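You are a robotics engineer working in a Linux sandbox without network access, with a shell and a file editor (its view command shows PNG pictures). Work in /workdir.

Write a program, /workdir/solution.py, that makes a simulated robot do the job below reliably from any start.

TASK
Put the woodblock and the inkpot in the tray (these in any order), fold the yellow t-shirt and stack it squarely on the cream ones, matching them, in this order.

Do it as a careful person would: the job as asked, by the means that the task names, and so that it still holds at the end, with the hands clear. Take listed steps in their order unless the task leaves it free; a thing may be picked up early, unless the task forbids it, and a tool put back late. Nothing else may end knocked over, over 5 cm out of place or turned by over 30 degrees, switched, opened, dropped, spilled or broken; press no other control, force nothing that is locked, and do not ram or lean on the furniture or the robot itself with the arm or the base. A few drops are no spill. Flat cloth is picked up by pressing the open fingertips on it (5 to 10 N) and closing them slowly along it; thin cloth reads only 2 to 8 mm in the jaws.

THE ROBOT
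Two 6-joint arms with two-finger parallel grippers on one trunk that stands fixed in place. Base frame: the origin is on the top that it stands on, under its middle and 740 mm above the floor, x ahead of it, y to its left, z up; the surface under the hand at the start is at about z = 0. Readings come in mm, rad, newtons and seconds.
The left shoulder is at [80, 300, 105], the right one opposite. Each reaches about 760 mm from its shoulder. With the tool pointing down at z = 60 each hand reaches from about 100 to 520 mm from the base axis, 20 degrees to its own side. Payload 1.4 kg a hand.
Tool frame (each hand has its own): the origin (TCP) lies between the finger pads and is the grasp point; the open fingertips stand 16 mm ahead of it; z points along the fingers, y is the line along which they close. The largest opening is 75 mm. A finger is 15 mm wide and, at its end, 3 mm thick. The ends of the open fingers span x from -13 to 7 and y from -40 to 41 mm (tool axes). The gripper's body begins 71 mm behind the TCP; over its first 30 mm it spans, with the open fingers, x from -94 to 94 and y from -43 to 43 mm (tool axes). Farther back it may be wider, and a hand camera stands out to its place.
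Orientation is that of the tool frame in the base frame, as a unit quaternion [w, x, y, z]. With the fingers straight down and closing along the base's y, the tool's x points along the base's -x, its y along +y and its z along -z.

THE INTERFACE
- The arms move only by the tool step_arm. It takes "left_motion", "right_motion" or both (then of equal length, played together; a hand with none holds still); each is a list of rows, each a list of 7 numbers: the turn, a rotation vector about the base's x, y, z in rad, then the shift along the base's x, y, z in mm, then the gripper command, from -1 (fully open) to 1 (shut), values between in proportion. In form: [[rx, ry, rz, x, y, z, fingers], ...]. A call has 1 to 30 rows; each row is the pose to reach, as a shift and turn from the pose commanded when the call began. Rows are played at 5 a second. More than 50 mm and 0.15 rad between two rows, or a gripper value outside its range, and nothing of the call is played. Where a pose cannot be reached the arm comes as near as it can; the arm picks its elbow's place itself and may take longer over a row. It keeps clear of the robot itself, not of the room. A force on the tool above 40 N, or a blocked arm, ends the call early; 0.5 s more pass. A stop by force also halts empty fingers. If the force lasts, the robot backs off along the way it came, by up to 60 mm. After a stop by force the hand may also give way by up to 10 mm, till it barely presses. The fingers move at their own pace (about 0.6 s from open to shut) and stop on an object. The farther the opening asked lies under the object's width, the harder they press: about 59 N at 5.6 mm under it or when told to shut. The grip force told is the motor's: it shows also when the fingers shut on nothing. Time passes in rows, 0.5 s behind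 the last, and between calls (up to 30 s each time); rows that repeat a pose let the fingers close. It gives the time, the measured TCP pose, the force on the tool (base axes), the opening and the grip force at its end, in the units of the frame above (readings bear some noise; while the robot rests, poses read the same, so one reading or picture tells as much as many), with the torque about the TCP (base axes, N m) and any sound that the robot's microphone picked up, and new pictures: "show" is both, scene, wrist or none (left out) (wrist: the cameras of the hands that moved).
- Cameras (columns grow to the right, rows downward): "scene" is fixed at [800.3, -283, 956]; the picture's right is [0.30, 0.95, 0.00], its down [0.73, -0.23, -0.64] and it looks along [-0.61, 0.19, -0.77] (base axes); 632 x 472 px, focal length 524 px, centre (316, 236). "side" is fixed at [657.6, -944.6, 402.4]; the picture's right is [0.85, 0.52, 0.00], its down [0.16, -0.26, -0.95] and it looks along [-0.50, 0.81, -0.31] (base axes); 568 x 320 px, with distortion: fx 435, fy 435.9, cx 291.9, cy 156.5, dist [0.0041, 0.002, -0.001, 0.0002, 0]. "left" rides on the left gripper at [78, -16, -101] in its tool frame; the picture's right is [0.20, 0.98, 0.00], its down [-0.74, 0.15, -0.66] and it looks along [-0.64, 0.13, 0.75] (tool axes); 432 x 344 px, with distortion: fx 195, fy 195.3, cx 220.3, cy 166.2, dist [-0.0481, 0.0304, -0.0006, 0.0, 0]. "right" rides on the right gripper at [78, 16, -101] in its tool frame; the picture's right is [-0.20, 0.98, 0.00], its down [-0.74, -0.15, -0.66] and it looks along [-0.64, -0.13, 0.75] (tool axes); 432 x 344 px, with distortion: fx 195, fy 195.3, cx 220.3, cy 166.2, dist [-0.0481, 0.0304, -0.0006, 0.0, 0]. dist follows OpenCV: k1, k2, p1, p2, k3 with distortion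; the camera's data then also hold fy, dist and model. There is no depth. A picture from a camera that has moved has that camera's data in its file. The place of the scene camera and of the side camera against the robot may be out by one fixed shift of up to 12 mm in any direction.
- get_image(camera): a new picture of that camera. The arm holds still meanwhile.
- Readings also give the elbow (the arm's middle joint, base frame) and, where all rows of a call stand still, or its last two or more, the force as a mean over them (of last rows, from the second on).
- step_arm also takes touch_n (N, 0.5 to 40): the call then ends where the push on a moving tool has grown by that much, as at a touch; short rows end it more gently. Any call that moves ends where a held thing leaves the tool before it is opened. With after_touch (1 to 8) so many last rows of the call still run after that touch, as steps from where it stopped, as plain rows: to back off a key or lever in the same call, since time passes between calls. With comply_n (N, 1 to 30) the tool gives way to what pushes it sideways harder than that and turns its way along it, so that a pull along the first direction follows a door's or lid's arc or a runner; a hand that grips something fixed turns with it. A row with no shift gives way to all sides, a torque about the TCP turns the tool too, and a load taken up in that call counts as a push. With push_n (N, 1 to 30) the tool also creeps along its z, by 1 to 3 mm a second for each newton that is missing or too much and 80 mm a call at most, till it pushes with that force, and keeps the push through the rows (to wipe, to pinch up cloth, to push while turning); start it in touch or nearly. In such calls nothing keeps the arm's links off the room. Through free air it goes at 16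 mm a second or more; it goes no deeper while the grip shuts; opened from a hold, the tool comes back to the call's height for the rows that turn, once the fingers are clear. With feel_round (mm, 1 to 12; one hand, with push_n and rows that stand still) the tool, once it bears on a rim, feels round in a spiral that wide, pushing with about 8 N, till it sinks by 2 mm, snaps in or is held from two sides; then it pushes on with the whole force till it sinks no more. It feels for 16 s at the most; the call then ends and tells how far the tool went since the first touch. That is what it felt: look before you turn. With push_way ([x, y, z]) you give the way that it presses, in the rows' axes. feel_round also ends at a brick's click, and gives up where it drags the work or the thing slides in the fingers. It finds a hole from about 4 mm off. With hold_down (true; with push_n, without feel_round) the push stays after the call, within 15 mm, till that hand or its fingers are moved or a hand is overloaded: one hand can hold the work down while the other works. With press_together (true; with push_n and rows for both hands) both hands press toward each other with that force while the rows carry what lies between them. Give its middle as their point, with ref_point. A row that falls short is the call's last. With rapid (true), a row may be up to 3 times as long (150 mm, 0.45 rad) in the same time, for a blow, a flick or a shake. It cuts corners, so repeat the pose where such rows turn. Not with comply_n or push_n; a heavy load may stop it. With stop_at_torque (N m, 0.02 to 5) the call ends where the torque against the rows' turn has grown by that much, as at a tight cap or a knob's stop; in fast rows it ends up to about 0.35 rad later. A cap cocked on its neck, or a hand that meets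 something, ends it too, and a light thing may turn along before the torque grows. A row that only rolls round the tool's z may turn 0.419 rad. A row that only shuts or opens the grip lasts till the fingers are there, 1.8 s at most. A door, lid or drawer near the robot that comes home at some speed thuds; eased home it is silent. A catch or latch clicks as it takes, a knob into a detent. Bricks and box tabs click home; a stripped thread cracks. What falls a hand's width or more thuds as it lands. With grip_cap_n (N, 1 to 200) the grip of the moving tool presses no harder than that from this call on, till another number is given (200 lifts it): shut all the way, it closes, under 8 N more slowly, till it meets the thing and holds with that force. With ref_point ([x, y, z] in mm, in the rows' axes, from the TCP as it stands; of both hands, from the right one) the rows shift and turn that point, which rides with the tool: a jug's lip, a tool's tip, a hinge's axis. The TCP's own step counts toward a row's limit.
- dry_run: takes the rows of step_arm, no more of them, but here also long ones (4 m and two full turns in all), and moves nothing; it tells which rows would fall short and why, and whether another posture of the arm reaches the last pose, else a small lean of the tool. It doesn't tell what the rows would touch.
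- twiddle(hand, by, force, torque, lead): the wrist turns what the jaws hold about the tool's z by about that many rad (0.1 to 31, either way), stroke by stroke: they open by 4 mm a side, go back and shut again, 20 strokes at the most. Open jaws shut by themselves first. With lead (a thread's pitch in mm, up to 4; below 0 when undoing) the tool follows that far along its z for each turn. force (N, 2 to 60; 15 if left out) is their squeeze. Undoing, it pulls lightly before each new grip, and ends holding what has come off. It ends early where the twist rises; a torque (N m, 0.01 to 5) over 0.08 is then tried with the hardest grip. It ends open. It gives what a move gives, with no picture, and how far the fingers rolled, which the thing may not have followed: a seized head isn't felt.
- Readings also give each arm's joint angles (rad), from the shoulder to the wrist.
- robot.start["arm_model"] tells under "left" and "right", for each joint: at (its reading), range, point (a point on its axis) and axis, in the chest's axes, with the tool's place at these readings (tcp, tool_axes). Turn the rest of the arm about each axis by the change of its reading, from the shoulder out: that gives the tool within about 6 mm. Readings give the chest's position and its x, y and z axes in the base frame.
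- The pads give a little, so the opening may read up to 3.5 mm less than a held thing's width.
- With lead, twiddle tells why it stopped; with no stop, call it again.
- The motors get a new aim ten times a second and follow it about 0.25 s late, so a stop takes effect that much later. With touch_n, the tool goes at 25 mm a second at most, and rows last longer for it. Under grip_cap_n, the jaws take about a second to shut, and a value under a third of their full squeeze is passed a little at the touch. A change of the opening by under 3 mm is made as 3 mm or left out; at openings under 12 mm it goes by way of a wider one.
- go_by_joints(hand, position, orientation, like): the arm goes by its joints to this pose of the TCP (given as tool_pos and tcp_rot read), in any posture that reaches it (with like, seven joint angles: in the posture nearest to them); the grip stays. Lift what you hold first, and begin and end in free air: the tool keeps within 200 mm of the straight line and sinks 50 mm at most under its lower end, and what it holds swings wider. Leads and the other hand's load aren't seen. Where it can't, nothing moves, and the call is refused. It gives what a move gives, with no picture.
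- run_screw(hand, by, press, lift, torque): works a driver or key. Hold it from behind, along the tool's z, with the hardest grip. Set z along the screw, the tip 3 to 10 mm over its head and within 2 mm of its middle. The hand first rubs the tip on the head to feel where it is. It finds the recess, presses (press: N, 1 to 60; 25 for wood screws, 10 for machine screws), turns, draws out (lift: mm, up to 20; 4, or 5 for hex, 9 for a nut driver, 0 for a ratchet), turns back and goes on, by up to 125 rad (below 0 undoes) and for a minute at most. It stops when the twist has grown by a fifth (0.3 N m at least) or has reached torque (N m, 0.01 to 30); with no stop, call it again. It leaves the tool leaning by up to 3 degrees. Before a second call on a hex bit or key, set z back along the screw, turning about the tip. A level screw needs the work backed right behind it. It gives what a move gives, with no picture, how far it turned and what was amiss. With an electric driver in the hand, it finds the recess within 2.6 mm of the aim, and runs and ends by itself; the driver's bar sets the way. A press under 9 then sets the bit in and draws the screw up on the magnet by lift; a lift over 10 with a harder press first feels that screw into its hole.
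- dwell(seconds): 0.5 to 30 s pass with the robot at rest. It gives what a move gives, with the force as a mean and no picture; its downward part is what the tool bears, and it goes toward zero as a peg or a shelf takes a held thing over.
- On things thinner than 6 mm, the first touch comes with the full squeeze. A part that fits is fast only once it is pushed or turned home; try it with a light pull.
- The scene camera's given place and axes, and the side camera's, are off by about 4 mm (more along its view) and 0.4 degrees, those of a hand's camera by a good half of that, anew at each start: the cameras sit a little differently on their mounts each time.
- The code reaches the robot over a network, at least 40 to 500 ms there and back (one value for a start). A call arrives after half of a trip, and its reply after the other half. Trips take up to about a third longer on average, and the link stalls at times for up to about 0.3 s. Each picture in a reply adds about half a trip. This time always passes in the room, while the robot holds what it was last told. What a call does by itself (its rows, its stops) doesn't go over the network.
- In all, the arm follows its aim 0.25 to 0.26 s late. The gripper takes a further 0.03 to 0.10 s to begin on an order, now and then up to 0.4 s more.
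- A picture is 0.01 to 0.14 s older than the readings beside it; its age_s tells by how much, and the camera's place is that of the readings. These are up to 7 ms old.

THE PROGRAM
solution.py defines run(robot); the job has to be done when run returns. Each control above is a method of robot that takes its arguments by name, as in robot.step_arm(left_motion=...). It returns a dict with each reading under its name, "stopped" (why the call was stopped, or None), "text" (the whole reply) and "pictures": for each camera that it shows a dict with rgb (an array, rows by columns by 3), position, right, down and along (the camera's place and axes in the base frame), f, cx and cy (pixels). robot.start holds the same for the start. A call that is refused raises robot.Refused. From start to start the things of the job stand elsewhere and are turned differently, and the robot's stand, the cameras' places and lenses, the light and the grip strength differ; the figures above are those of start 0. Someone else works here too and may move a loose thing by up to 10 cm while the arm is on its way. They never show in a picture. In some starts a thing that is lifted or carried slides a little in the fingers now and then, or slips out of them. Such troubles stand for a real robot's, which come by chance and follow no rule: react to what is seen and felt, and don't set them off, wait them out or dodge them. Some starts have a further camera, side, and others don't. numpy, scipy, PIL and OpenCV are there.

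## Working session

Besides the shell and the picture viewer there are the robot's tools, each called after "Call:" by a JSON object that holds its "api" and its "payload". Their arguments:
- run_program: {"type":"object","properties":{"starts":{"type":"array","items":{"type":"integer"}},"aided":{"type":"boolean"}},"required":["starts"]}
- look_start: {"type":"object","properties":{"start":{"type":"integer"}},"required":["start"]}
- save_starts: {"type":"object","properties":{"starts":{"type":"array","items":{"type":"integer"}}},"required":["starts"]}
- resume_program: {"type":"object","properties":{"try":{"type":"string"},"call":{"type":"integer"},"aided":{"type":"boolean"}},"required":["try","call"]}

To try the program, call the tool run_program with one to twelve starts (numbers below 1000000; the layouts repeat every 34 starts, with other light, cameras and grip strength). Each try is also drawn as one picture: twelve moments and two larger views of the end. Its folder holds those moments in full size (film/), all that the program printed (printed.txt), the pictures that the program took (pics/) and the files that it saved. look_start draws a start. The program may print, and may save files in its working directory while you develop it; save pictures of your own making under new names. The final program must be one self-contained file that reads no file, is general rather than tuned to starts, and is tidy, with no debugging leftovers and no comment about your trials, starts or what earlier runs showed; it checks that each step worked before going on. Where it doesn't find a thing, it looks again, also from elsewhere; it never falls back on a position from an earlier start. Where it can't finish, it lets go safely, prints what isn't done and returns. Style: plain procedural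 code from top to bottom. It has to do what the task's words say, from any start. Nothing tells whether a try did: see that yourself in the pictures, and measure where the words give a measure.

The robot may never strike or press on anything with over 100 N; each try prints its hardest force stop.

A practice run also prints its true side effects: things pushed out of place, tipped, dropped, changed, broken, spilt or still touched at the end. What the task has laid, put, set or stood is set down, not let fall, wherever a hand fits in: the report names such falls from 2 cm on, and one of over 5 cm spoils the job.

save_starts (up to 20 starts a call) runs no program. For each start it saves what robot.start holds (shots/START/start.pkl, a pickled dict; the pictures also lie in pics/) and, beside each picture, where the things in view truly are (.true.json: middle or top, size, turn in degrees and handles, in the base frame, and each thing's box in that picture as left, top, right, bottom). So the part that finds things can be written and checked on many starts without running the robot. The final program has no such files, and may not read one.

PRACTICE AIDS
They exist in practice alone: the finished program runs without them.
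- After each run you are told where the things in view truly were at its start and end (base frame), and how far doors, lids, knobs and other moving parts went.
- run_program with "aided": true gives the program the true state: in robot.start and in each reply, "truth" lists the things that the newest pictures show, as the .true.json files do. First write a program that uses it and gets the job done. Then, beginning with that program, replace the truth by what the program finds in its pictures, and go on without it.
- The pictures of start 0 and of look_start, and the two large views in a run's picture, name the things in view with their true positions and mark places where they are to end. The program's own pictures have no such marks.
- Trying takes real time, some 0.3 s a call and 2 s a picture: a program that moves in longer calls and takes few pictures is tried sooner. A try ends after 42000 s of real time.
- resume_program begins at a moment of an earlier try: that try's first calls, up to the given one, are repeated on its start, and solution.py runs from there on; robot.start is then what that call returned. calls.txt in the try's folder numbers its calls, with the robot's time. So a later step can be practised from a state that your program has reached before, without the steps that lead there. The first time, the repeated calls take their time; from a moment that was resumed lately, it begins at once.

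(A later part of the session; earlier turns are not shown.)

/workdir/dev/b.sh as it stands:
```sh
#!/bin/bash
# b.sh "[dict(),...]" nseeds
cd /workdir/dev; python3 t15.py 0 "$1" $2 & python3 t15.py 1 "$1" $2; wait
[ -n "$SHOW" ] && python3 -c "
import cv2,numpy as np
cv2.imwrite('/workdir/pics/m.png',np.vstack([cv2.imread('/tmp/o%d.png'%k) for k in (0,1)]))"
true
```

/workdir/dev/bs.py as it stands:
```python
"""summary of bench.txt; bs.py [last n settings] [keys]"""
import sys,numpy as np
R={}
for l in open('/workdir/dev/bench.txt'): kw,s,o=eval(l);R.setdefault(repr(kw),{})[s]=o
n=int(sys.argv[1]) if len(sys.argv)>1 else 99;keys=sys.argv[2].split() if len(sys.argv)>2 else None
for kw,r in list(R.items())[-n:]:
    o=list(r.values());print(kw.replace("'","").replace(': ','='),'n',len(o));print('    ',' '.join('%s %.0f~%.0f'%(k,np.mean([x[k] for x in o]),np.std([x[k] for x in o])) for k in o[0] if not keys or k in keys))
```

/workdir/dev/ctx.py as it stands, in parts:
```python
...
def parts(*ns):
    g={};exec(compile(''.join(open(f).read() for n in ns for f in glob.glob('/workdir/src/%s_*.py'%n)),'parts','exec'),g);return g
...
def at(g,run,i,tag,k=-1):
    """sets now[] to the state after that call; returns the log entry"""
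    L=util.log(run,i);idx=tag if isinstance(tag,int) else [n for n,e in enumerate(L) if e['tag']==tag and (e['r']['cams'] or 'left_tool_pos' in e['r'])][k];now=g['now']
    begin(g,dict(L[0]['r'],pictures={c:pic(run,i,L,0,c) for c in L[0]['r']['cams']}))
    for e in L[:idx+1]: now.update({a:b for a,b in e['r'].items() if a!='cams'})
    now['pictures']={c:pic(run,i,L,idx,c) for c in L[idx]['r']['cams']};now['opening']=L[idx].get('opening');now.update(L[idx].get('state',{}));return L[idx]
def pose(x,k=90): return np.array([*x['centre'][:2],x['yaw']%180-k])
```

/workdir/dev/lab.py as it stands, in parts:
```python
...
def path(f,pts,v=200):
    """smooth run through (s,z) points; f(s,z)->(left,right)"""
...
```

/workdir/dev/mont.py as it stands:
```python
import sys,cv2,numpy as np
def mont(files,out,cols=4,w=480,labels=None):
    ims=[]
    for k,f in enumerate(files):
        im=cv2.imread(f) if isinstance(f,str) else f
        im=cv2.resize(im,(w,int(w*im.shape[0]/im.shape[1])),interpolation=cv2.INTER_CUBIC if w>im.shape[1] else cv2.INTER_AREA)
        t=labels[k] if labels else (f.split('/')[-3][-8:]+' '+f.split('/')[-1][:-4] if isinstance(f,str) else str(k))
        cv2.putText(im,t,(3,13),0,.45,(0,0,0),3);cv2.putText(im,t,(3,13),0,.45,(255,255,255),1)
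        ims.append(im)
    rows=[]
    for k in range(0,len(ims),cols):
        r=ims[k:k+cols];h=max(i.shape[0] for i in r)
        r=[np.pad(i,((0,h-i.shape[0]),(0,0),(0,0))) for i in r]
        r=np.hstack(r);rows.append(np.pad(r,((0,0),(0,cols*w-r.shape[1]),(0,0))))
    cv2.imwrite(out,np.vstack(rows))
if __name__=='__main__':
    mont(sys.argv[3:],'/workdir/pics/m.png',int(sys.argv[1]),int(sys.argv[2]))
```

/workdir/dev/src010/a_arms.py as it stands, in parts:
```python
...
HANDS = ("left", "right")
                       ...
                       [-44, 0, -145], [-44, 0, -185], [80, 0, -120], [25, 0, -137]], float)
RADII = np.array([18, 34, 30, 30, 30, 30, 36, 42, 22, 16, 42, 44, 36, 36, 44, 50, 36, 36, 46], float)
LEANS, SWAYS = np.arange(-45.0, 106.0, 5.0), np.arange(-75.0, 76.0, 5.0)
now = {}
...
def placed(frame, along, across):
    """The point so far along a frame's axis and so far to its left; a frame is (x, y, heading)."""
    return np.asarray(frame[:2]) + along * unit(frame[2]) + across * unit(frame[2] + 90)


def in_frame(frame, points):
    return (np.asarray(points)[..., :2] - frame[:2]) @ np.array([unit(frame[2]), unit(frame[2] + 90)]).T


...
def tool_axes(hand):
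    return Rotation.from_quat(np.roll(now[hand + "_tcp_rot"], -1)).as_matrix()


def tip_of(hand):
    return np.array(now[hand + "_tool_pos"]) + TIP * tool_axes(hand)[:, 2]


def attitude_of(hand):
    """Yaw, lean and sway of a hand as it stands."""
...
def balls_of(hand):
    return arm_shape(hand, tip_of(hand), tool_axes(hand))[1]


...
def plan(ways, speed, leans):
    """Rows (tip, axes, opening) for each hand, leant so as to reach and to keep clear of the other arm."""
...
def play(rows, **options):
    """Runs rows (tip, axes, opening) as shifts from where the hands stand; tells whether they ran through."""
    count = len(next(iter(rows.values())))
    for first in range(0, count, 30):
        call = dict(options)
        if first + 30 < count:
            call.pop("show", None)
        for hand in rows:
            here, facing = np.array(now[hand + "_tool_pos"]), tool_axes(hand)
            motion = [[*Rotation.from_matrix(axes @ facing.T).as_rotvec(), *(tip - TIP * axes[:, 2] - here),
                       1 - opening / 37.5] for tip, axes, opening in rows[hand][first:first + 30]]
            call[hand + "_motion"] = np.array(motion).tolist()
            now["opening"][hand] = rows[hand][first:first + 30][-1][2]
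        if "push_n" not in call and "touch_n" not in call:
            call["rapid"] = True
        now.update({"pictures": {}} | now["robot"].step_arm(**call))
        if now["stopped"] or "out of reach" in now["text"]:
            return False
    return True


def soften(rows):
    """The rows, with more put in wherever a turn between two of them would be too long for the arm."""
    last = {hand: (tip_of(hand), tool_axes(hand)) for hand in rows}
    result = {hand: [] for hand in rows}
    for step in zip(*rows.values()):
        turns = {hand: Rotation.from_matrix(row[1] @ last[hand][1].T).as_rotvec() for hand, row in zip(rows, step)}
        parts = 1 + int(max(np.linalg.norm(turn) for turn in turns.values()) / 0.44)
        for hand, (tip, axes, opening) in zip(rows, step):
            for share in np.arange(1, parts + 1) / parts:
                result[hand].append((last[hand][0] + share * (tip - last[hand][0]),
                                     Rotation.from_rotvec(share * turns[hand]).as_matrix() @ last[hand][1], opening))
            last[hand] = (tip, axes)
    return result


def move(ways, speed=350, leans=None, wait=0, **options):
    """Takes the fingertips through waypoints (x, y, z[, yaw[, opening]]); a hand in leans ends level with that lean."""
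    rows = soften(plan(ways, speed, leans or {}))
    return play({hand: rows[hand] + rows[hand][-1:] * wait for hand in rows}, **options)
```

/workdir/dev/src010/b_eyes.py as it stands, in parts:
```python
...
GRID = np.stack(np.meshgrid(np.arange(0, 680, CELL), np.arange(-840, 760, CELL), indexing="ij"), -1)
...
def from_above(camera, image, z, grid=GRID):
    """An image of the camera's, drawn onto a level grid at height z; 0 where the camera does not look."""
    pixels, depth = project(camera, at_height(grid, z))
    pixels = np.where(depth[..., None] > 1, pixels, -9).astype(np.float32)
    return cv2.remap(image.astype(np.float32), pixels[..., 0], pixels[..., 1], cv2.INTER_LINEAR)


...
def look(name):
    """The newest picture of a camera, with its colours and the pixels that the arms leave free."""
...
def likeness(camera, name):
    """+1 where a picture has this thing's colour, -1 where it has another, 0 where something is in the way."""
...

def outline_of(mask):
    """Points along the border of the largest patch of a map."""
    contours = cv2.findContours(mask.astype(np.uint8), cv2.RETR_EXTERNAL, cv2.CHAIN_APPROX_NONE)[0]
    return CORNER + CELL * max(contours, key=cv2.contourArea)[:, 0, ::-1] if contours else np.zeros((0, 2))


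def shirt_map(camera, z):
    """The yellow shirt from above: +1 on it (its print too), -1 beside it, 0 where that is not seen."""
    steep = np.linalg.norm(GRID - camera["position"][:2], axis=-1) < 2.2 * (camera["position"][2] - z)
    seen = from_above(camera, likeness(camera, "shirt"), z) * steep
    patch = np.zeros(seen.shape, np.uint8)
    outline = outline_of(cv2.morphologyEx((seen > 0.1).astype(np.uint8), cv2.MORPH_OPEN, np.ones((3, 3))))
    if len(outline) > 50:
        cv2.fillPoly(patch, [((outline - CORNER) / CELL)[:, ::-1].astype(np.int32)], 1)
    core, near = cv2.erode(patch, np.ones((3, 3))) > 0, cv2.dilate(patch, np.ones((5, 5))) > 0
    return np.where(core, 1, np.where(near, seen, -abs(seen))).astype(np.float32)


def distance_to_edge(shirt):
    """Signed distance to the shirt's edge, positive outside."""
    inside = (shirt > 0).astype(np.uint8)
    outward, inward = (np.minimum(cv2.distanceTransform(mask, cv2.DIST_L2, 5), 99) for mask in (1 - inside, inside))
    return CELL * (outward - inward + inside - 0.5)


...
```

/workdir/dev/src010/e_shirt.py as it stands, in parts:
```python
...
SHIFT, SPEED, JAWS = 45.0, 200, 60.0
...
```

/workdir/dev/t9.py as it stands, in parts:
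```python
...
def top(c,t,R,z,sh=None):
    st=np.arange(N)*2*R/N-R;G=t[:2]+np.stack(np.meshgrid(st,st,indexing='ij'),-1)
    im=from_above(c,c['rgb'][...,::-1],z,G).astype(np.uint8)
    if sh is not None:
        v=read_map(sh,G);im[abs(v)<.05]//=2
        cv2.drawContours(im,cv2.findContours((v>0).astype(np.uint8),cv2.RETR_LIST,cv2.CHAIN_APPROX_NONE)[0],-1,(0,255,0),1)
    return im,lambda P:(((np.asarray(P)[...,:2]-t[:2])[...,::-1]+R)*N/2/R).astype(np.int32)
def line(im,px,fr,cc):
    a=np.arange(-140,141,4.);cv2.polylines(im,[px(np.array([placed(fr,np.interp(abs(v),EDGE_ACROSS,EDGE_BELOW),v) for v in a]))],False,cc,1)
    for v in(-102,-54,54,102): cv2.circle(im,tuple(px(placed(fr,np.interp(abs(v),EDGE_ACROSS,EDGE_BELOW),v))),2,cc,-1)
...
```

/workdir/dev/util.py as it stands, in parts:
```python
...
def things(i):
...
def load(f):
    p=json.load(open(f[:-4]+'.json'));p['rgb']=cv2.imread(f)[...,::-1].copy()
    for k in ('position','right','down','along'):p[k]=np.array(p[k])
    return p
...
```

```bash
cd /workdir; cat > /tmp/q.py <<'EOF'
import sys;sys.path.insert(0,'/workdir/dev')
from ctx import *
g=parts('a','b','c','e');globals().update({k:v for k,v in g.items() if k[0]!='_'})
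np.set_printoptions(precision=0,suppress=True,linewidth=220,legacy='1.25')
for i in (143,150,152,157,154,137):
    L=util.log(10,i);T=pose(util.things(i)['cream1']);print(i,T);seen=0
    for m,e in enumerate(L):
        if e['tag'].startswith('flaws'): break
        if 'left_tool_pos' in e['r'] and e['args'] and 'camera' not in e['args'] and (e['tag'].startswith(('fold_sides','pat.h')) or i in(143,150) and e['tag'].startswith('take_side')):
            now.update(e['r']);a,b=balls_of('left'),balls_of('right');D=np.linalg.norm(a[:,None]-b,axis=-1)-RADII[:,None]-RADII;k=np.unravel_index(D.argmin(),D.shape)
            print('  ',m,e['tag'][:16].ljust(16),*[np.r_[in_frame(T,tip_of(h)),tip_of(h)[2],attitude_of(h)] for h in HANDS],'gap %.0f'%D.min(),k,[now[h+'_grip_width'] for h in HANDS],'REACH' if 'out of reach' in e['r']['text'] else '')
EOF
python3 /tmp/q.py
```

```text
143 [394.  28.  -1.]
   34 take_side.clear_ [-145.  156.  173.  -30.   10.    0.] [-215. -527.  169.  -60.   16.    5.] gap 387 (4, 15) [33.9, 34.2] 
   35 take_side.hover  [53. 41. 88. -0. 15.  0.] [-216. -528.  168.  -60.   16.    5.] gap 398 (15, 15) [60.0, 34.2] 
   36 take_side.pinch  [54. 45. 57. -0. 15.  0.] [-216. -528.  168.  -60.   16.    5.] gap 399 (15, 15) [60.0, 34.2] 
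   37 take_side.pinch  [55. 50. 62. -0. 16.  0.] [-217. -528.  168.  -60.   16.    5.] gap 401 (15, 15) [13.9, 34.2] 
   38 take_side.let_go [47. 47. 93. -1. 15.  0.] [-217. -528.  168.  -60.   16.    5.] gap 399 (15, 15) [59.7, 34.2] 
   39 take_side.pinch  [45. 46. 61. -0. 15. -0.] [-217. -528.  168.  -60.   16.    5.] gap 399 (15, 15) [59.7, 34.2] 
   40 take_side.pinch  [46. 45. 55. -0. 18. -1.] [-216. -528.  168.  -60.   16.    5.] gap 400 (15, 15) [8.1, 34.2] 
   41 take_side.hover  [ 44.  44.  52.  -1.  -7. -51.] [-46.  64.  88.   4.  25.   0.] gap 23 (13, 10) [8.1, 60.3] 
   42 take_side.pinch  [ 44.  42.  53.  -1.  -1. -62.] [-51.  66.  68.   4.  27.   2.] gap 32 (8, 1) [8.1, 60.0] 
   43 take_side.pinch  [ 44.  42.  53.  -1.  -1. -62.] [-49.  69.  66.   3.  28.   3.] gap 30 (8, 1) [8.1, 8.1] 
   44 fold_sides.carry [ 66.  60. 366.   1.  19. -71.] [-34.  55. 358.   7.  26.  61.] gap 65 (0, 1) [8.1, 7.8] 
   46 fold_sides.carry [  66. -112.  214.   -1.   10.  -60.] [ -32. -100.  207.    4.    9.   35.] gap 42 (0, 1) [7.8, 7.5] 
   47 fold_sides.carry [ 67.  55.  78.  -0.  -5. -60.] [-35.  75.  88.   2.  37.   2.] gap 42 (8, 5) [7.8, 7.5] 
   48 fold_sides.carry [ 69.  66.  61.  -0.  -5. -60.] [-34.  82.  74.   4.  36.  -0.] gap 35 (15, 10) [7.8, 7.5] 
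   49 fold_sides.let_g [ 76.  92.  96.  -1.  -3. -60.] [-57.  82.  96.   5.  34.  -2.] gap 34 (15, 10) [24.4, 23.8] 
   52 pat.hover        [ 79.  94. 125.  -0.  -2. -56.] [-57.  82. 135.   5.  34.   0.] gap 45 (14, 10) [24.4, 23.8] REACH
   54 pat.hover        [ 79.  94. 124.  -0.  -2. -56.] [-57.  82. 135.   5.  34.   0.] gap 45 (14, 10) [30.4, 23.8] REACH
150 [368.  34. -12.]
   34 take_side.clear_ [-146.  128.  174.  -30.   16.   -0.] [-110. -206.  172.   45.   15.    5.] gap 189 (4, 5) [33.9, 34.3] 
   35 take_side.hover  [ 36.  52.  85. -13.   5.   1.] [  -5. -345.  167.   -0.   15.    4.] gap 285 (10, 5) [59.9, 34.3] 
   36 take_side.pinch  [ 48.  51.  59. -13.   5.  -0.] [  -5. -345.  167.   -0.   15.    4.] gap 293 (10, 5) [59.9, 34.3] 
   37 take_side.pinch  [ 48.  35.  61. -13.   7.  -4.] [  -5. -346.  167.   -0.   15.    4.] gap 288 (10, 5) [13.3, 34.3] 
   38 take_side.let_go [ 46.  39. 101. -13.   7.  -4.] [  -5. -345.  167.   -0.   15.    5.] gap 282 (2, 5) [59.7, 34.3] 
   39 take_side.pinch  [ 39.  52.  59. -13.   6.   0.] [  -5. -346.  167.   -0.   15.    5.] gap 289 (10, 5) [59.7, 34.3] 
   40 take_side.pinch  [ 42.  42.  54. -13.   7.  -3.] [  -5. -346.  167.   -0.   15.    5.] gap 287 (10, 5) [8.8, 34.3] 
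   41 take_side.hover  [ 40.  45.  51. -14.   4. -50.] [-47.  41.  80.  -8.  25.  -0.] gap 24 (13, 10) [8.2, 60.3] 
   42 take_side.pinch  [ 40.  45.  52. -14.   5. -55.] [-43.  44.  60.  -8.  25.   0.] gap 35 (8, 3) [8.2, 60.3] 
   43 take_side.pinch  [ 40.  45.  52. -14.   5. -55.] [-40.  40.  53.  -8.  27.   1.] gap 37 (8, 3) [8.2, 4.4] 
   44 fold_sides.carry [ 58.  75. 370. -11.  32. -67.] [-26.  44. 360.  -6.   9.  64.] gap 62 (0, 1) [8.2, 4.2] 
   46 fold_sides.carry [  64. -105.  212.  -14.   21.  -50.] [ -26. -121.  213.   -6.   -0.   40.] gap 42 (0, 1) [8.2, 4.2] 
   47 fold_sides.carry [ 61.  60.  78. -12.   5. -50.] [-28.  50.  77.  -7.  35.   0.] gap 33 (8, 5) [8.2, 4.1] 
   48 fold_sides.carry [ 63.  72.  62. -13.   5. -50.] [-27.  63.  63.  -7.  35.   0.] gap 35 (8, 5) [8.2, 4.1] 
   49 fold_sides.let_g [ 64.  95.  99. -13.   5. -50.] [-37.  62.  76.  -6.  35.  -0.] gap 31 (15, 10) [23.9, 24.4] REACH
   52 pat.hover        [-52.  65. 116. -35.   5.  -0.] [  -2. -345.  170.    0.   15.    5.] gap 276 (10, 5) [29.8, 24.4] 
152 [370. -19.  -5.]
   43 fold_sides.carry [ 83.  78. 355.  -5.  25. -71.] [-38.  48. 359.  -4.  14.  58.] gap 94 (0, 1) [7.9, 7.9] 
   45 fold_sides.carry [  89. -102.  211.   -8.   20.  -55.] [ -38. -112.  214.   -4.    6.   35.] gap 67 (2, 5) [7.7, 7.7] 
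   46 fold_sides.carry [ 88.  64.  77.  -6.   9. -55.] [-39.  68.  81.  -5.  15.   1.] gap 34 (8, 5) [7.7, 7.7] 
   47 fold_sides.carry [ 89.  75.  66.  -8.  10. -55.] [-38.  74.  64.  -5.  15.   0.] gap 35 (8, 5) [7.7, 7.9] 
   48 fold_sides.let_g [ 91.  97.  99.  -7.  11. -54.] [-47.  70. 102.  -5.  15.  -0.] gap 57 (8, 5) [24.2, 23.8] 
   51 pat.hover        [-54.  74. 115. -43.   6.  -1.] [ -57. -288.  168.    0.   15.    5.] gap 215 (10, 5) [29.7, 23.8] 
   54 pat.hover        [-103.  313.  172.    0.   15.    0.] [ 86. -64. 117.  28.  15.   0.] gap 288 (4, 5) [29.7, 29.7] 
157 [342.   5.   7.]
   42 fold_sides.carry [ 80.  62. 352.   9.  18. -61.] [-37.  44. 359.   9.  10.  64.] gap 79 (0, 1) [6.0, 7.8] 
   44 fold_sides.carry [  88. -109.  214.    6.   11.  -49.] [ -38. -119.  213.   10.    6.   51.] gap 75 (0, 1) [6.0, 7.8] 
   45 fold_sides.carry [ 91.  52.  75.   8.   4. -55.] [-36.  54.  82.   6.  11.   2.] gap 34 (8, 5) [6.0, 7.6] 
   46 fold_sides.carry [ 88.  64.  69.   7.   6. -61.] [-40.  64.  65.   8.  11.   1.] gap 38 (8, 5) [6.0, 7.6] 
   47 fold_sides.let_g [ 94.  91.  99.   7.   7. -59.] [-58.  61.  98.   9.   8.  -1.] gap 57 (8, 5) [23.8, 23.6] 
   50 pat.hover        [-54.  61. 120. -48.   5.  -0.] [ -87. -294.  177.   -0.   15.    5.] gap 199 (10, 5) [30.4, 23.6] 
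154 [373.  79.   9.]
   42 fold_sides.carry [ 74. -64. 361.  10.   8. -71.] [-39. -61. 361.  11.  19.  60.] gap 74 (0, 1) [8.2, 6.6] 
   44 fold_sides.carry [ 82. 106. 212.   9.   4. -51.] [-34. 109. 216.  11.  12.  51.] gap 69 (0, 1) [8.2, 6.6] 
   45 fold_sides.carry [ 80. -64.  82.   8.  26.  -1.] [-39. -58.  72.  10.  14.  70.] gap 20 (2, 5) [8.0, 6.6] 
   46 fold_sides.carry [ 82. -71.  64.   9.  25.  -0.] [-36. -70.  61.  10.  15.  70.] gap 22 (2, 5) [8.0, 6.6] 
   47 fold_sides.let_g [ 77. -69.  98.   9.  25.   1.] [-46. -92.  93.   9.  14.  70.] gap 40 (8, 1) [23.7, 24.2] 
   50 pat.hover        [-55.  66. 115. -34.   0.   0.] [-132. -368.  170.    0.   25.   40.] gap 347 (4, 0) [29.6, 24.2] 
137 [431. 231. -18.]
   40 fold_sides.carry [ 63.  65. 363. -13.  58. -57.] [-28.  39. 354. -15.  49.  71.] gap 53 (8, 0) [6.9, 7.3] 
   42 fold_sides.carry [  78. -106.  211.  -19.   30.  -50.] [ -29. -117.  219.  -17.   11.   52.] gap 60 (8, 0) [6.7, 7.3] 
   43 fold_sides.carry [ 76.  64.  74. -19.  20. -24.] [-33.  55.  83. -15.  10.  56.] gap 38 (2, 5) [6.7, 7.3] 
   44 fold_sides.carry [ 78.  70.  64. -19.  20. -25.] [-32.  69.  73. -16.  11.  61.] gap 40 (2, 5) [6.7, 7.3] 
   45 fold_sides.let_g [ 77.  82. 104. -20.  22. -24.] [-46.  48.  96. -15.   9.  60.] gap 72 (2, 5) [24.6, 24.4] 
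   48 pat.hover        [-57.  62. 115.   1.   5.  -1.] [  24. -554.  171.    0.   15.   19.] gap 510 (15, 15) [30.0, 24.4] 
```

```bash
cd /workdir; cat > dev/gaps.py <<'EOF'
import sys;sys.path.insert(0,'/workdir/dev')
from ctx import *
g=parts('a');globals().update({k:v for k,v in g.items() if k[0]!='_'})
import pickle,collections
free=np.full((19,19),999.);hit=[]
for f in sorted(glob.glob('/workdir/runs/0*/log.pkl')):
    if int(f.split('/')[3][:3])<5: continue
    for m,e in enumerate(pickle.load(open(f,'rb'))):
        r=e['r']
        if 'left_tool_pos' not in r or 'right_tool_pos' not in r or not e.get('args') or 'camera' in e['args']: continue
        now.update(r);a,b=balls_of('left'),balls_of('right');D=np.linalg.norm(a[:,None]-b,axis=-1)-RADII[:,None]-RADII
        if 'meet the other arm' in r.get('text',''): hit.append((f.split('/')[3],m,e['tag'],D))
        else: free=np.minimum(free,np.minimum(D,D.T))
for n,m,t,D in hit:
    o=np.argsort(D.ravel())[:3];o2=np.argsort((D-free).ravel())[:3]
    print(n,m,t[:14],[(k//19,k%19,round(D.ravel()[k])) for k in o.tolist()],'  below free:',[(k//19,k%19,round(D.ravel()[k]),round(free.ravel()[k])) for k in o2.tolist()])
np.set_printoptions(linewidth=200);print(np.minimum(free,99).astype(int)[:17,:17])
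EOF
python3 dev/gaps.py; python3 - <<'EOF'
import sys;sys.path.insert(0,'/workdir/dev');import util
L=util.log(10,143)
for m in(52,53,54): print([l for l in L[m]['r']['text'].split('\n') if 'reach' in l])
print([l for l in util.log(10,150)[49]['r']['text'].split('\n') if 'reach' in l])
EOF
```

```text
007_start34 81 after [(10, 4, 2), (11, 5, 21), (7, 5, 23)]   below free: [(10, 0, 87, 90), (11, 4, 49, 52), (11, 2, 88, 91)]
010_start143 52 pat.hover [(14, 10, 45), (15, 10, 48), (13, 10, 59)]   below free: [(14, 5, 106, 117), (15, 5, 85, 90), (14, 10, 45, 41)]
010_start143 53 pat.pat [(14, 10, 45), (15, 10, 48), (13, 10, 60)]   below free: [(14, 5, 106, 117), (15, 5, 85, 90), (14, 10, 45, 41)]
010_start143 54 pat.hover [(14, 10, 45), (15, 10, 48), (13, 10, 60)]   below free: [(14, 5, 106, 117), (15, 5, 85, 90), (14, 10, 45, 41)]
010_start150 49 fold_sides.let [(15, 10, 31), (8, 5, 46), (13, 10, 48)]   below free: [(14, 11, 93, 86), (15, 11, 88, 81), (17, 17, 446, 438)]
[[54 41 50 49 39 57 73 84 11 61 90 99 99 99 99 99 99]
 [41 45 34 32 30 36 45 45 12 43 44 74 95 79 97 90 99]
 [50 34 72 43 40 11 51 66 48 83 24 91 85 49 56 60 99]
 [49 32 43 56 57 30 75 63 11 48 65 66 76 99 99 80 98]
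 [39 30 40 57 21 14 45 33  5 36  2 51 64 50 79 90 99]
 [57 36 11 30 14 37 32 22  2 19 28 24 63 89 99 89 99]
 [73 45 51 75 45 32 74 65 31 69 36 56 80 79 78 85 99]
 [84 45 66 63 33 22 65 79 51 89 23 67 76 81 78 66 84]
 [11 12 48 11  5  2 31 51 69 84 25 93 99 99 89 63 68]
 [61 43 83 48 36 19 69 89 84 99 47 99 99 99 83 88 97]
 [90 44 24 65  2 28 36 23 25 47 12 10 23 23 40 17 64]
 [99 74 91 66 51 24 56 67 93 99 10 81 83 82 86 81 99]
 [99 95 85 76 64 63 80 76 99 99 23 83 99 99 99 99 99]
 [99 79 49 99 50 89 79 81 99 99 23 82 99 99 99 99 99]
 [99 97 56 99 79 99 78 78 89 83 40 86 99 99 99 99 99]
 [99 90 60 80 90 89 85 66 63 88 17 81 99 99 99 99 99]
 [99 99 99 98 99 99 99 84 68 97 64 99 99 99 99 99 99]]
['left hand out of reach, approached as far as the arm can: row 1 (row 1: the arm would meet the other arm; short by 11.0 mm and 0.035 rad)']
['left hand out of reach, approached as far as the arm can: row 1 (row 1: the arm would meet the other arm; short by 44.0 mm and 0.175 rad)']
['left hand out of reach, approached as far as the arm can: row 1 (row 1: the arm would meet the other arm; short by 18.0 mm and 0.122 rad)', 'right hand out of reach, approached as far as the arm can: row 1 (row 1: the arm would meet the other arm; short by 5.0 mm and 0.017 rad)']
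['right hand out of reach, approached as far as the arm can: row 4 (row 4: the arm would meet the other arm; short by 25.0 mm and 0.0 rad)']
```

```bash
cd /workdir; sed -i 's/^MAT=.*;px,py=400,0/MAT=[(10,.5,.6),(9,.6,.6),(11,.4,.8),(10,.8,.4)];px,py=400,0/' dev/t15.py; sed -i 's/sag=16,/sag=0,/' dev/t15.py; rm dev/bench.txt
time SHOW=1 dev/b.sh "[dict(only=1,**k) for k in(dict(),dict(vl=116,vr=116),dict(vl=114,vr=128),dict(vl=114,vr=128,sh=25),dict(vl=114,vr=128,sh=25,late=20),dict(vl=114,vr=128,sh=25,late=20,sway=85),dict(vl=114,vr=128,sh=25,late=20,sway=45),dict(vl=114,vr=128,sh=25,late=20,taut=10))]" 8 2>&1 | tail -3; python3 dev/bs.py; cp /tmp/o0.png pics/m.png
```

```text
{only=1} n 8
     hu_r 27~7 hu_l 21~8 hu_m 27~8 hv 109~5 hz -2~7 f_r 231~11 f_m 230~4 f_l 222~6 h_r 79~16 h_m 66~6 h_l 60~8 hw 269~15 htop 30~7
{only=1, vl=116, vr=116} n 8
     hu_r 25~2 hu_l 28~3 hu_m 19~11 hv 122~3 hz -3~7 f_r 231~3 f_m 231~2 f_l 226~5 h_r 68~10 h_m 61~4 h_l 61~6 hw 279~11 htop 31~9
{only=1, vl=114, vr=128} n 8
     hu_r 27~5 hu_l 28~3 hu_m 20~7 hv 122~2 hz -2~6 f_r 230~3 f_m 231~3 f_l 224~7 h_r 73~13 h_m 63~3 h_l 60~4 hw 278~8 htop 33~12
{only=1, vl=114, vr=128, sh=25} n 8
     hu_r 27~5 hu_l 28~3 hu_m 21~6 hv 122~2 hz -2~6 f_r 228~2 f_m 230~3 f_l 228~5 h_r 64~6 h_m 59~4 h_l 60~5 hw 268~9 htop 20~2
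{only=1, vl=114, vr=128, sh=25, late=20} n 8
     hu_r 7~5 hu_l 27~3 hu_m 12~6 hv 122~2 hz -2~6 f_r 223~3 f_m 225~3 f_l 226~3 h_r 56~9 h_m 52~5 h_l 55~7 hw 267~10 htop 23~7
{only=1, vl=114, vr=128, sh=25, late=20, sway=85} n 8
     hu_r 5~4 hu_l 25~2 hu_m 12~6 hv 121~3 hz -1~6 f_r 223~3 f_m 226~3 f_l 226~4 h_r 53~4 h_m 51~4 h_l 54~6 hw 268~8 htop 21~4
{only=1, vl=114, vr=128, sh=25, late=20, sway=45} n 8
     hu_r 8~3 hu_l 30~2 hu_m 13~5 hv 122~1 hz -2~6 f_r 223~2 f_m 225~2 f_l 226~3 h_r 50~4 h_m 50~3 h_l 56~6 hw 269~11 htop 20~2
{only=1, vl=114, vr=128, sh=25, late=20, taut=10} n 8
     hu_r 7~3 hu_l 25~2 hu_m 19~5 hv 113~3 hz -1~5 f_r 223~4 f_m 226~3 f_l 228~2 h_r 64~12 h_m 60~5 h_l 58~6 hw 262~12 htop 24~6
real	6m17.598s
user	12m26.915s
sys	0m0.715s
```

View /workdir/pics/m.png

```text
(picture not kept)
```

```bash
cd /workdir
python3 - <<'EOF'
import re
def sub(f,a,b):
    s=open(f).read();assert s.count(a)==1,(f,a,s.count(a));open(f,'w').write(s.replace(a,b))
A,B,C,E='src/a_arms.py','src/b_eyes.py','src/c_hands.py','src/e_shirt.py'
sub(A,'42, 44, 36, 36, 44, 50, 36, 36, 46]','42, 44, 36, 36, 58, 66, 36, 36, 46]')
sub(A,'''    rows = soften(plan(ways, speed, leans or {}))
    return play({hand: rows[hand] + rows[hand][-1:] * wait for hand in rows}, **options)
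''','''    for _ in range(2):
        rows = soften(plan(ways, speed, leans or {}))
        play({hand: rows[hand] + rows[hand][-1:] * wait for hand in rows}, **options)
        if "meet the other arm" not in now["text"] or not all(now["opening"].values()):
            return
        play({hand: [(tip_of(hand) + [0, 60 * outward, 25], tool_axes(hand), now["opening"][hand])]
              for hand, outward in zip(HANDS, (1, -1))})
''')
sub(A,'''; tells whether they ran through."""''','''."""''')
sub(A,'''            return False
    return True


def soften''','''            return


def soften''')
s=open(B).read();i=s.index('def outline_of');j=s.index('def distance_to_edge')
s=s[:i]+'''def shirt_map(camera, z):
    """The yellow shirt from above: +1 on it (its print too), -1 beside it, 0 where that is not seen."""
    steep = np.linalg.norm(GRID - camera["position"][:2], axis=-1) < 2.2 * (camera["position"][2] - z)
    seen = from_above(camera, likeness(camera, "shirt"), z) * steep
    yellow = cv2.morphologyEx((seen > 0.1).astype(np.uint8), cv2.MORPH_OPEN, np.ones((3, 3)))
    # The shirt is the largest yellow patch, with those that only a finger or an arm parts from it.
    covered = from_above(camera, ~camera["free"], z) * cv2.dilate(yellow, np.ones((31, 31))) > 0
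    labels = cv2.connectedComponents(cv2.dilate(yellow | covered, np.ones((3, 3))))[1] * yellow
    patch = yellow * (labels == np.bincount(labels.ravel(), yellow.ravel()).argmax()) * (yellow.sum() > 150)
    cv2.drawContours(patch, cv2.findContours(patch, cv2.RETR_EXTERNAL, cv2.CHAIN_APPROX_NONE)[0], -1, 1, -1)
    core, near = cv2.erode(patch, np.ones((3, 3))) > 0, cv2.dilate(patch, np.ones((5, 5))) > 0
    return np.where(core, 1, np.where(near, seen, -abs(seen))).astype(np.float32)


'''+s[j:]
open(B,'w').write(s)
EOF
grep -n "outline_of\|if move(\|= move(\|= play(\|if play(\|not play" src/*.py
cat > dev/t16.py <<'EOF'
"""replays the wrist fit at the shoulders on logged pictures"""
import sys;sys.path.insert(0,'/workdir/dev')
from t9 import *
ims=[];labs=[];hand=sys.argv[2]
for spec in sys.argv[3:]:
    run,i,k=map(int,(spec+':0').split(':')[:3]);L=util.log(run,i)
    idx=[n for n,e in enumerate(L) if e['tag']=='take_shoulders.hover'][k]
    col=[n for e in L[:idx] for n in e.get('notes',[]) if n[0]=='collar1'][-1][2]
    at(g,run,i,idx);t=tip_of(hand);sh=shirt_map(look(hand),4)*(np.linalg.norm(GRID-t[:2],axis=-1)<125)
    now['notes']=[];p=aim_at_shoulder(hand,col,SHOULDERS[hand],0.);n2=now['notes'][-1]
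    im,px=top(look(hand),t,110,4,sh);line(im,px,col,(0,0,255));line(im,px,(*placed(col,*n2[2]),col[2]),(255,0,0));cv2.circle(im,tuple(px(p)),4,(255,0,255),-1)
    ims.append(im);labs.append('%d %s %.1f'%(i,n2[2].round(),n2[1]))
mont(ims,'/workdir/pics/m.png',6,300,labs)
EOF
```

```text
(no output)
```

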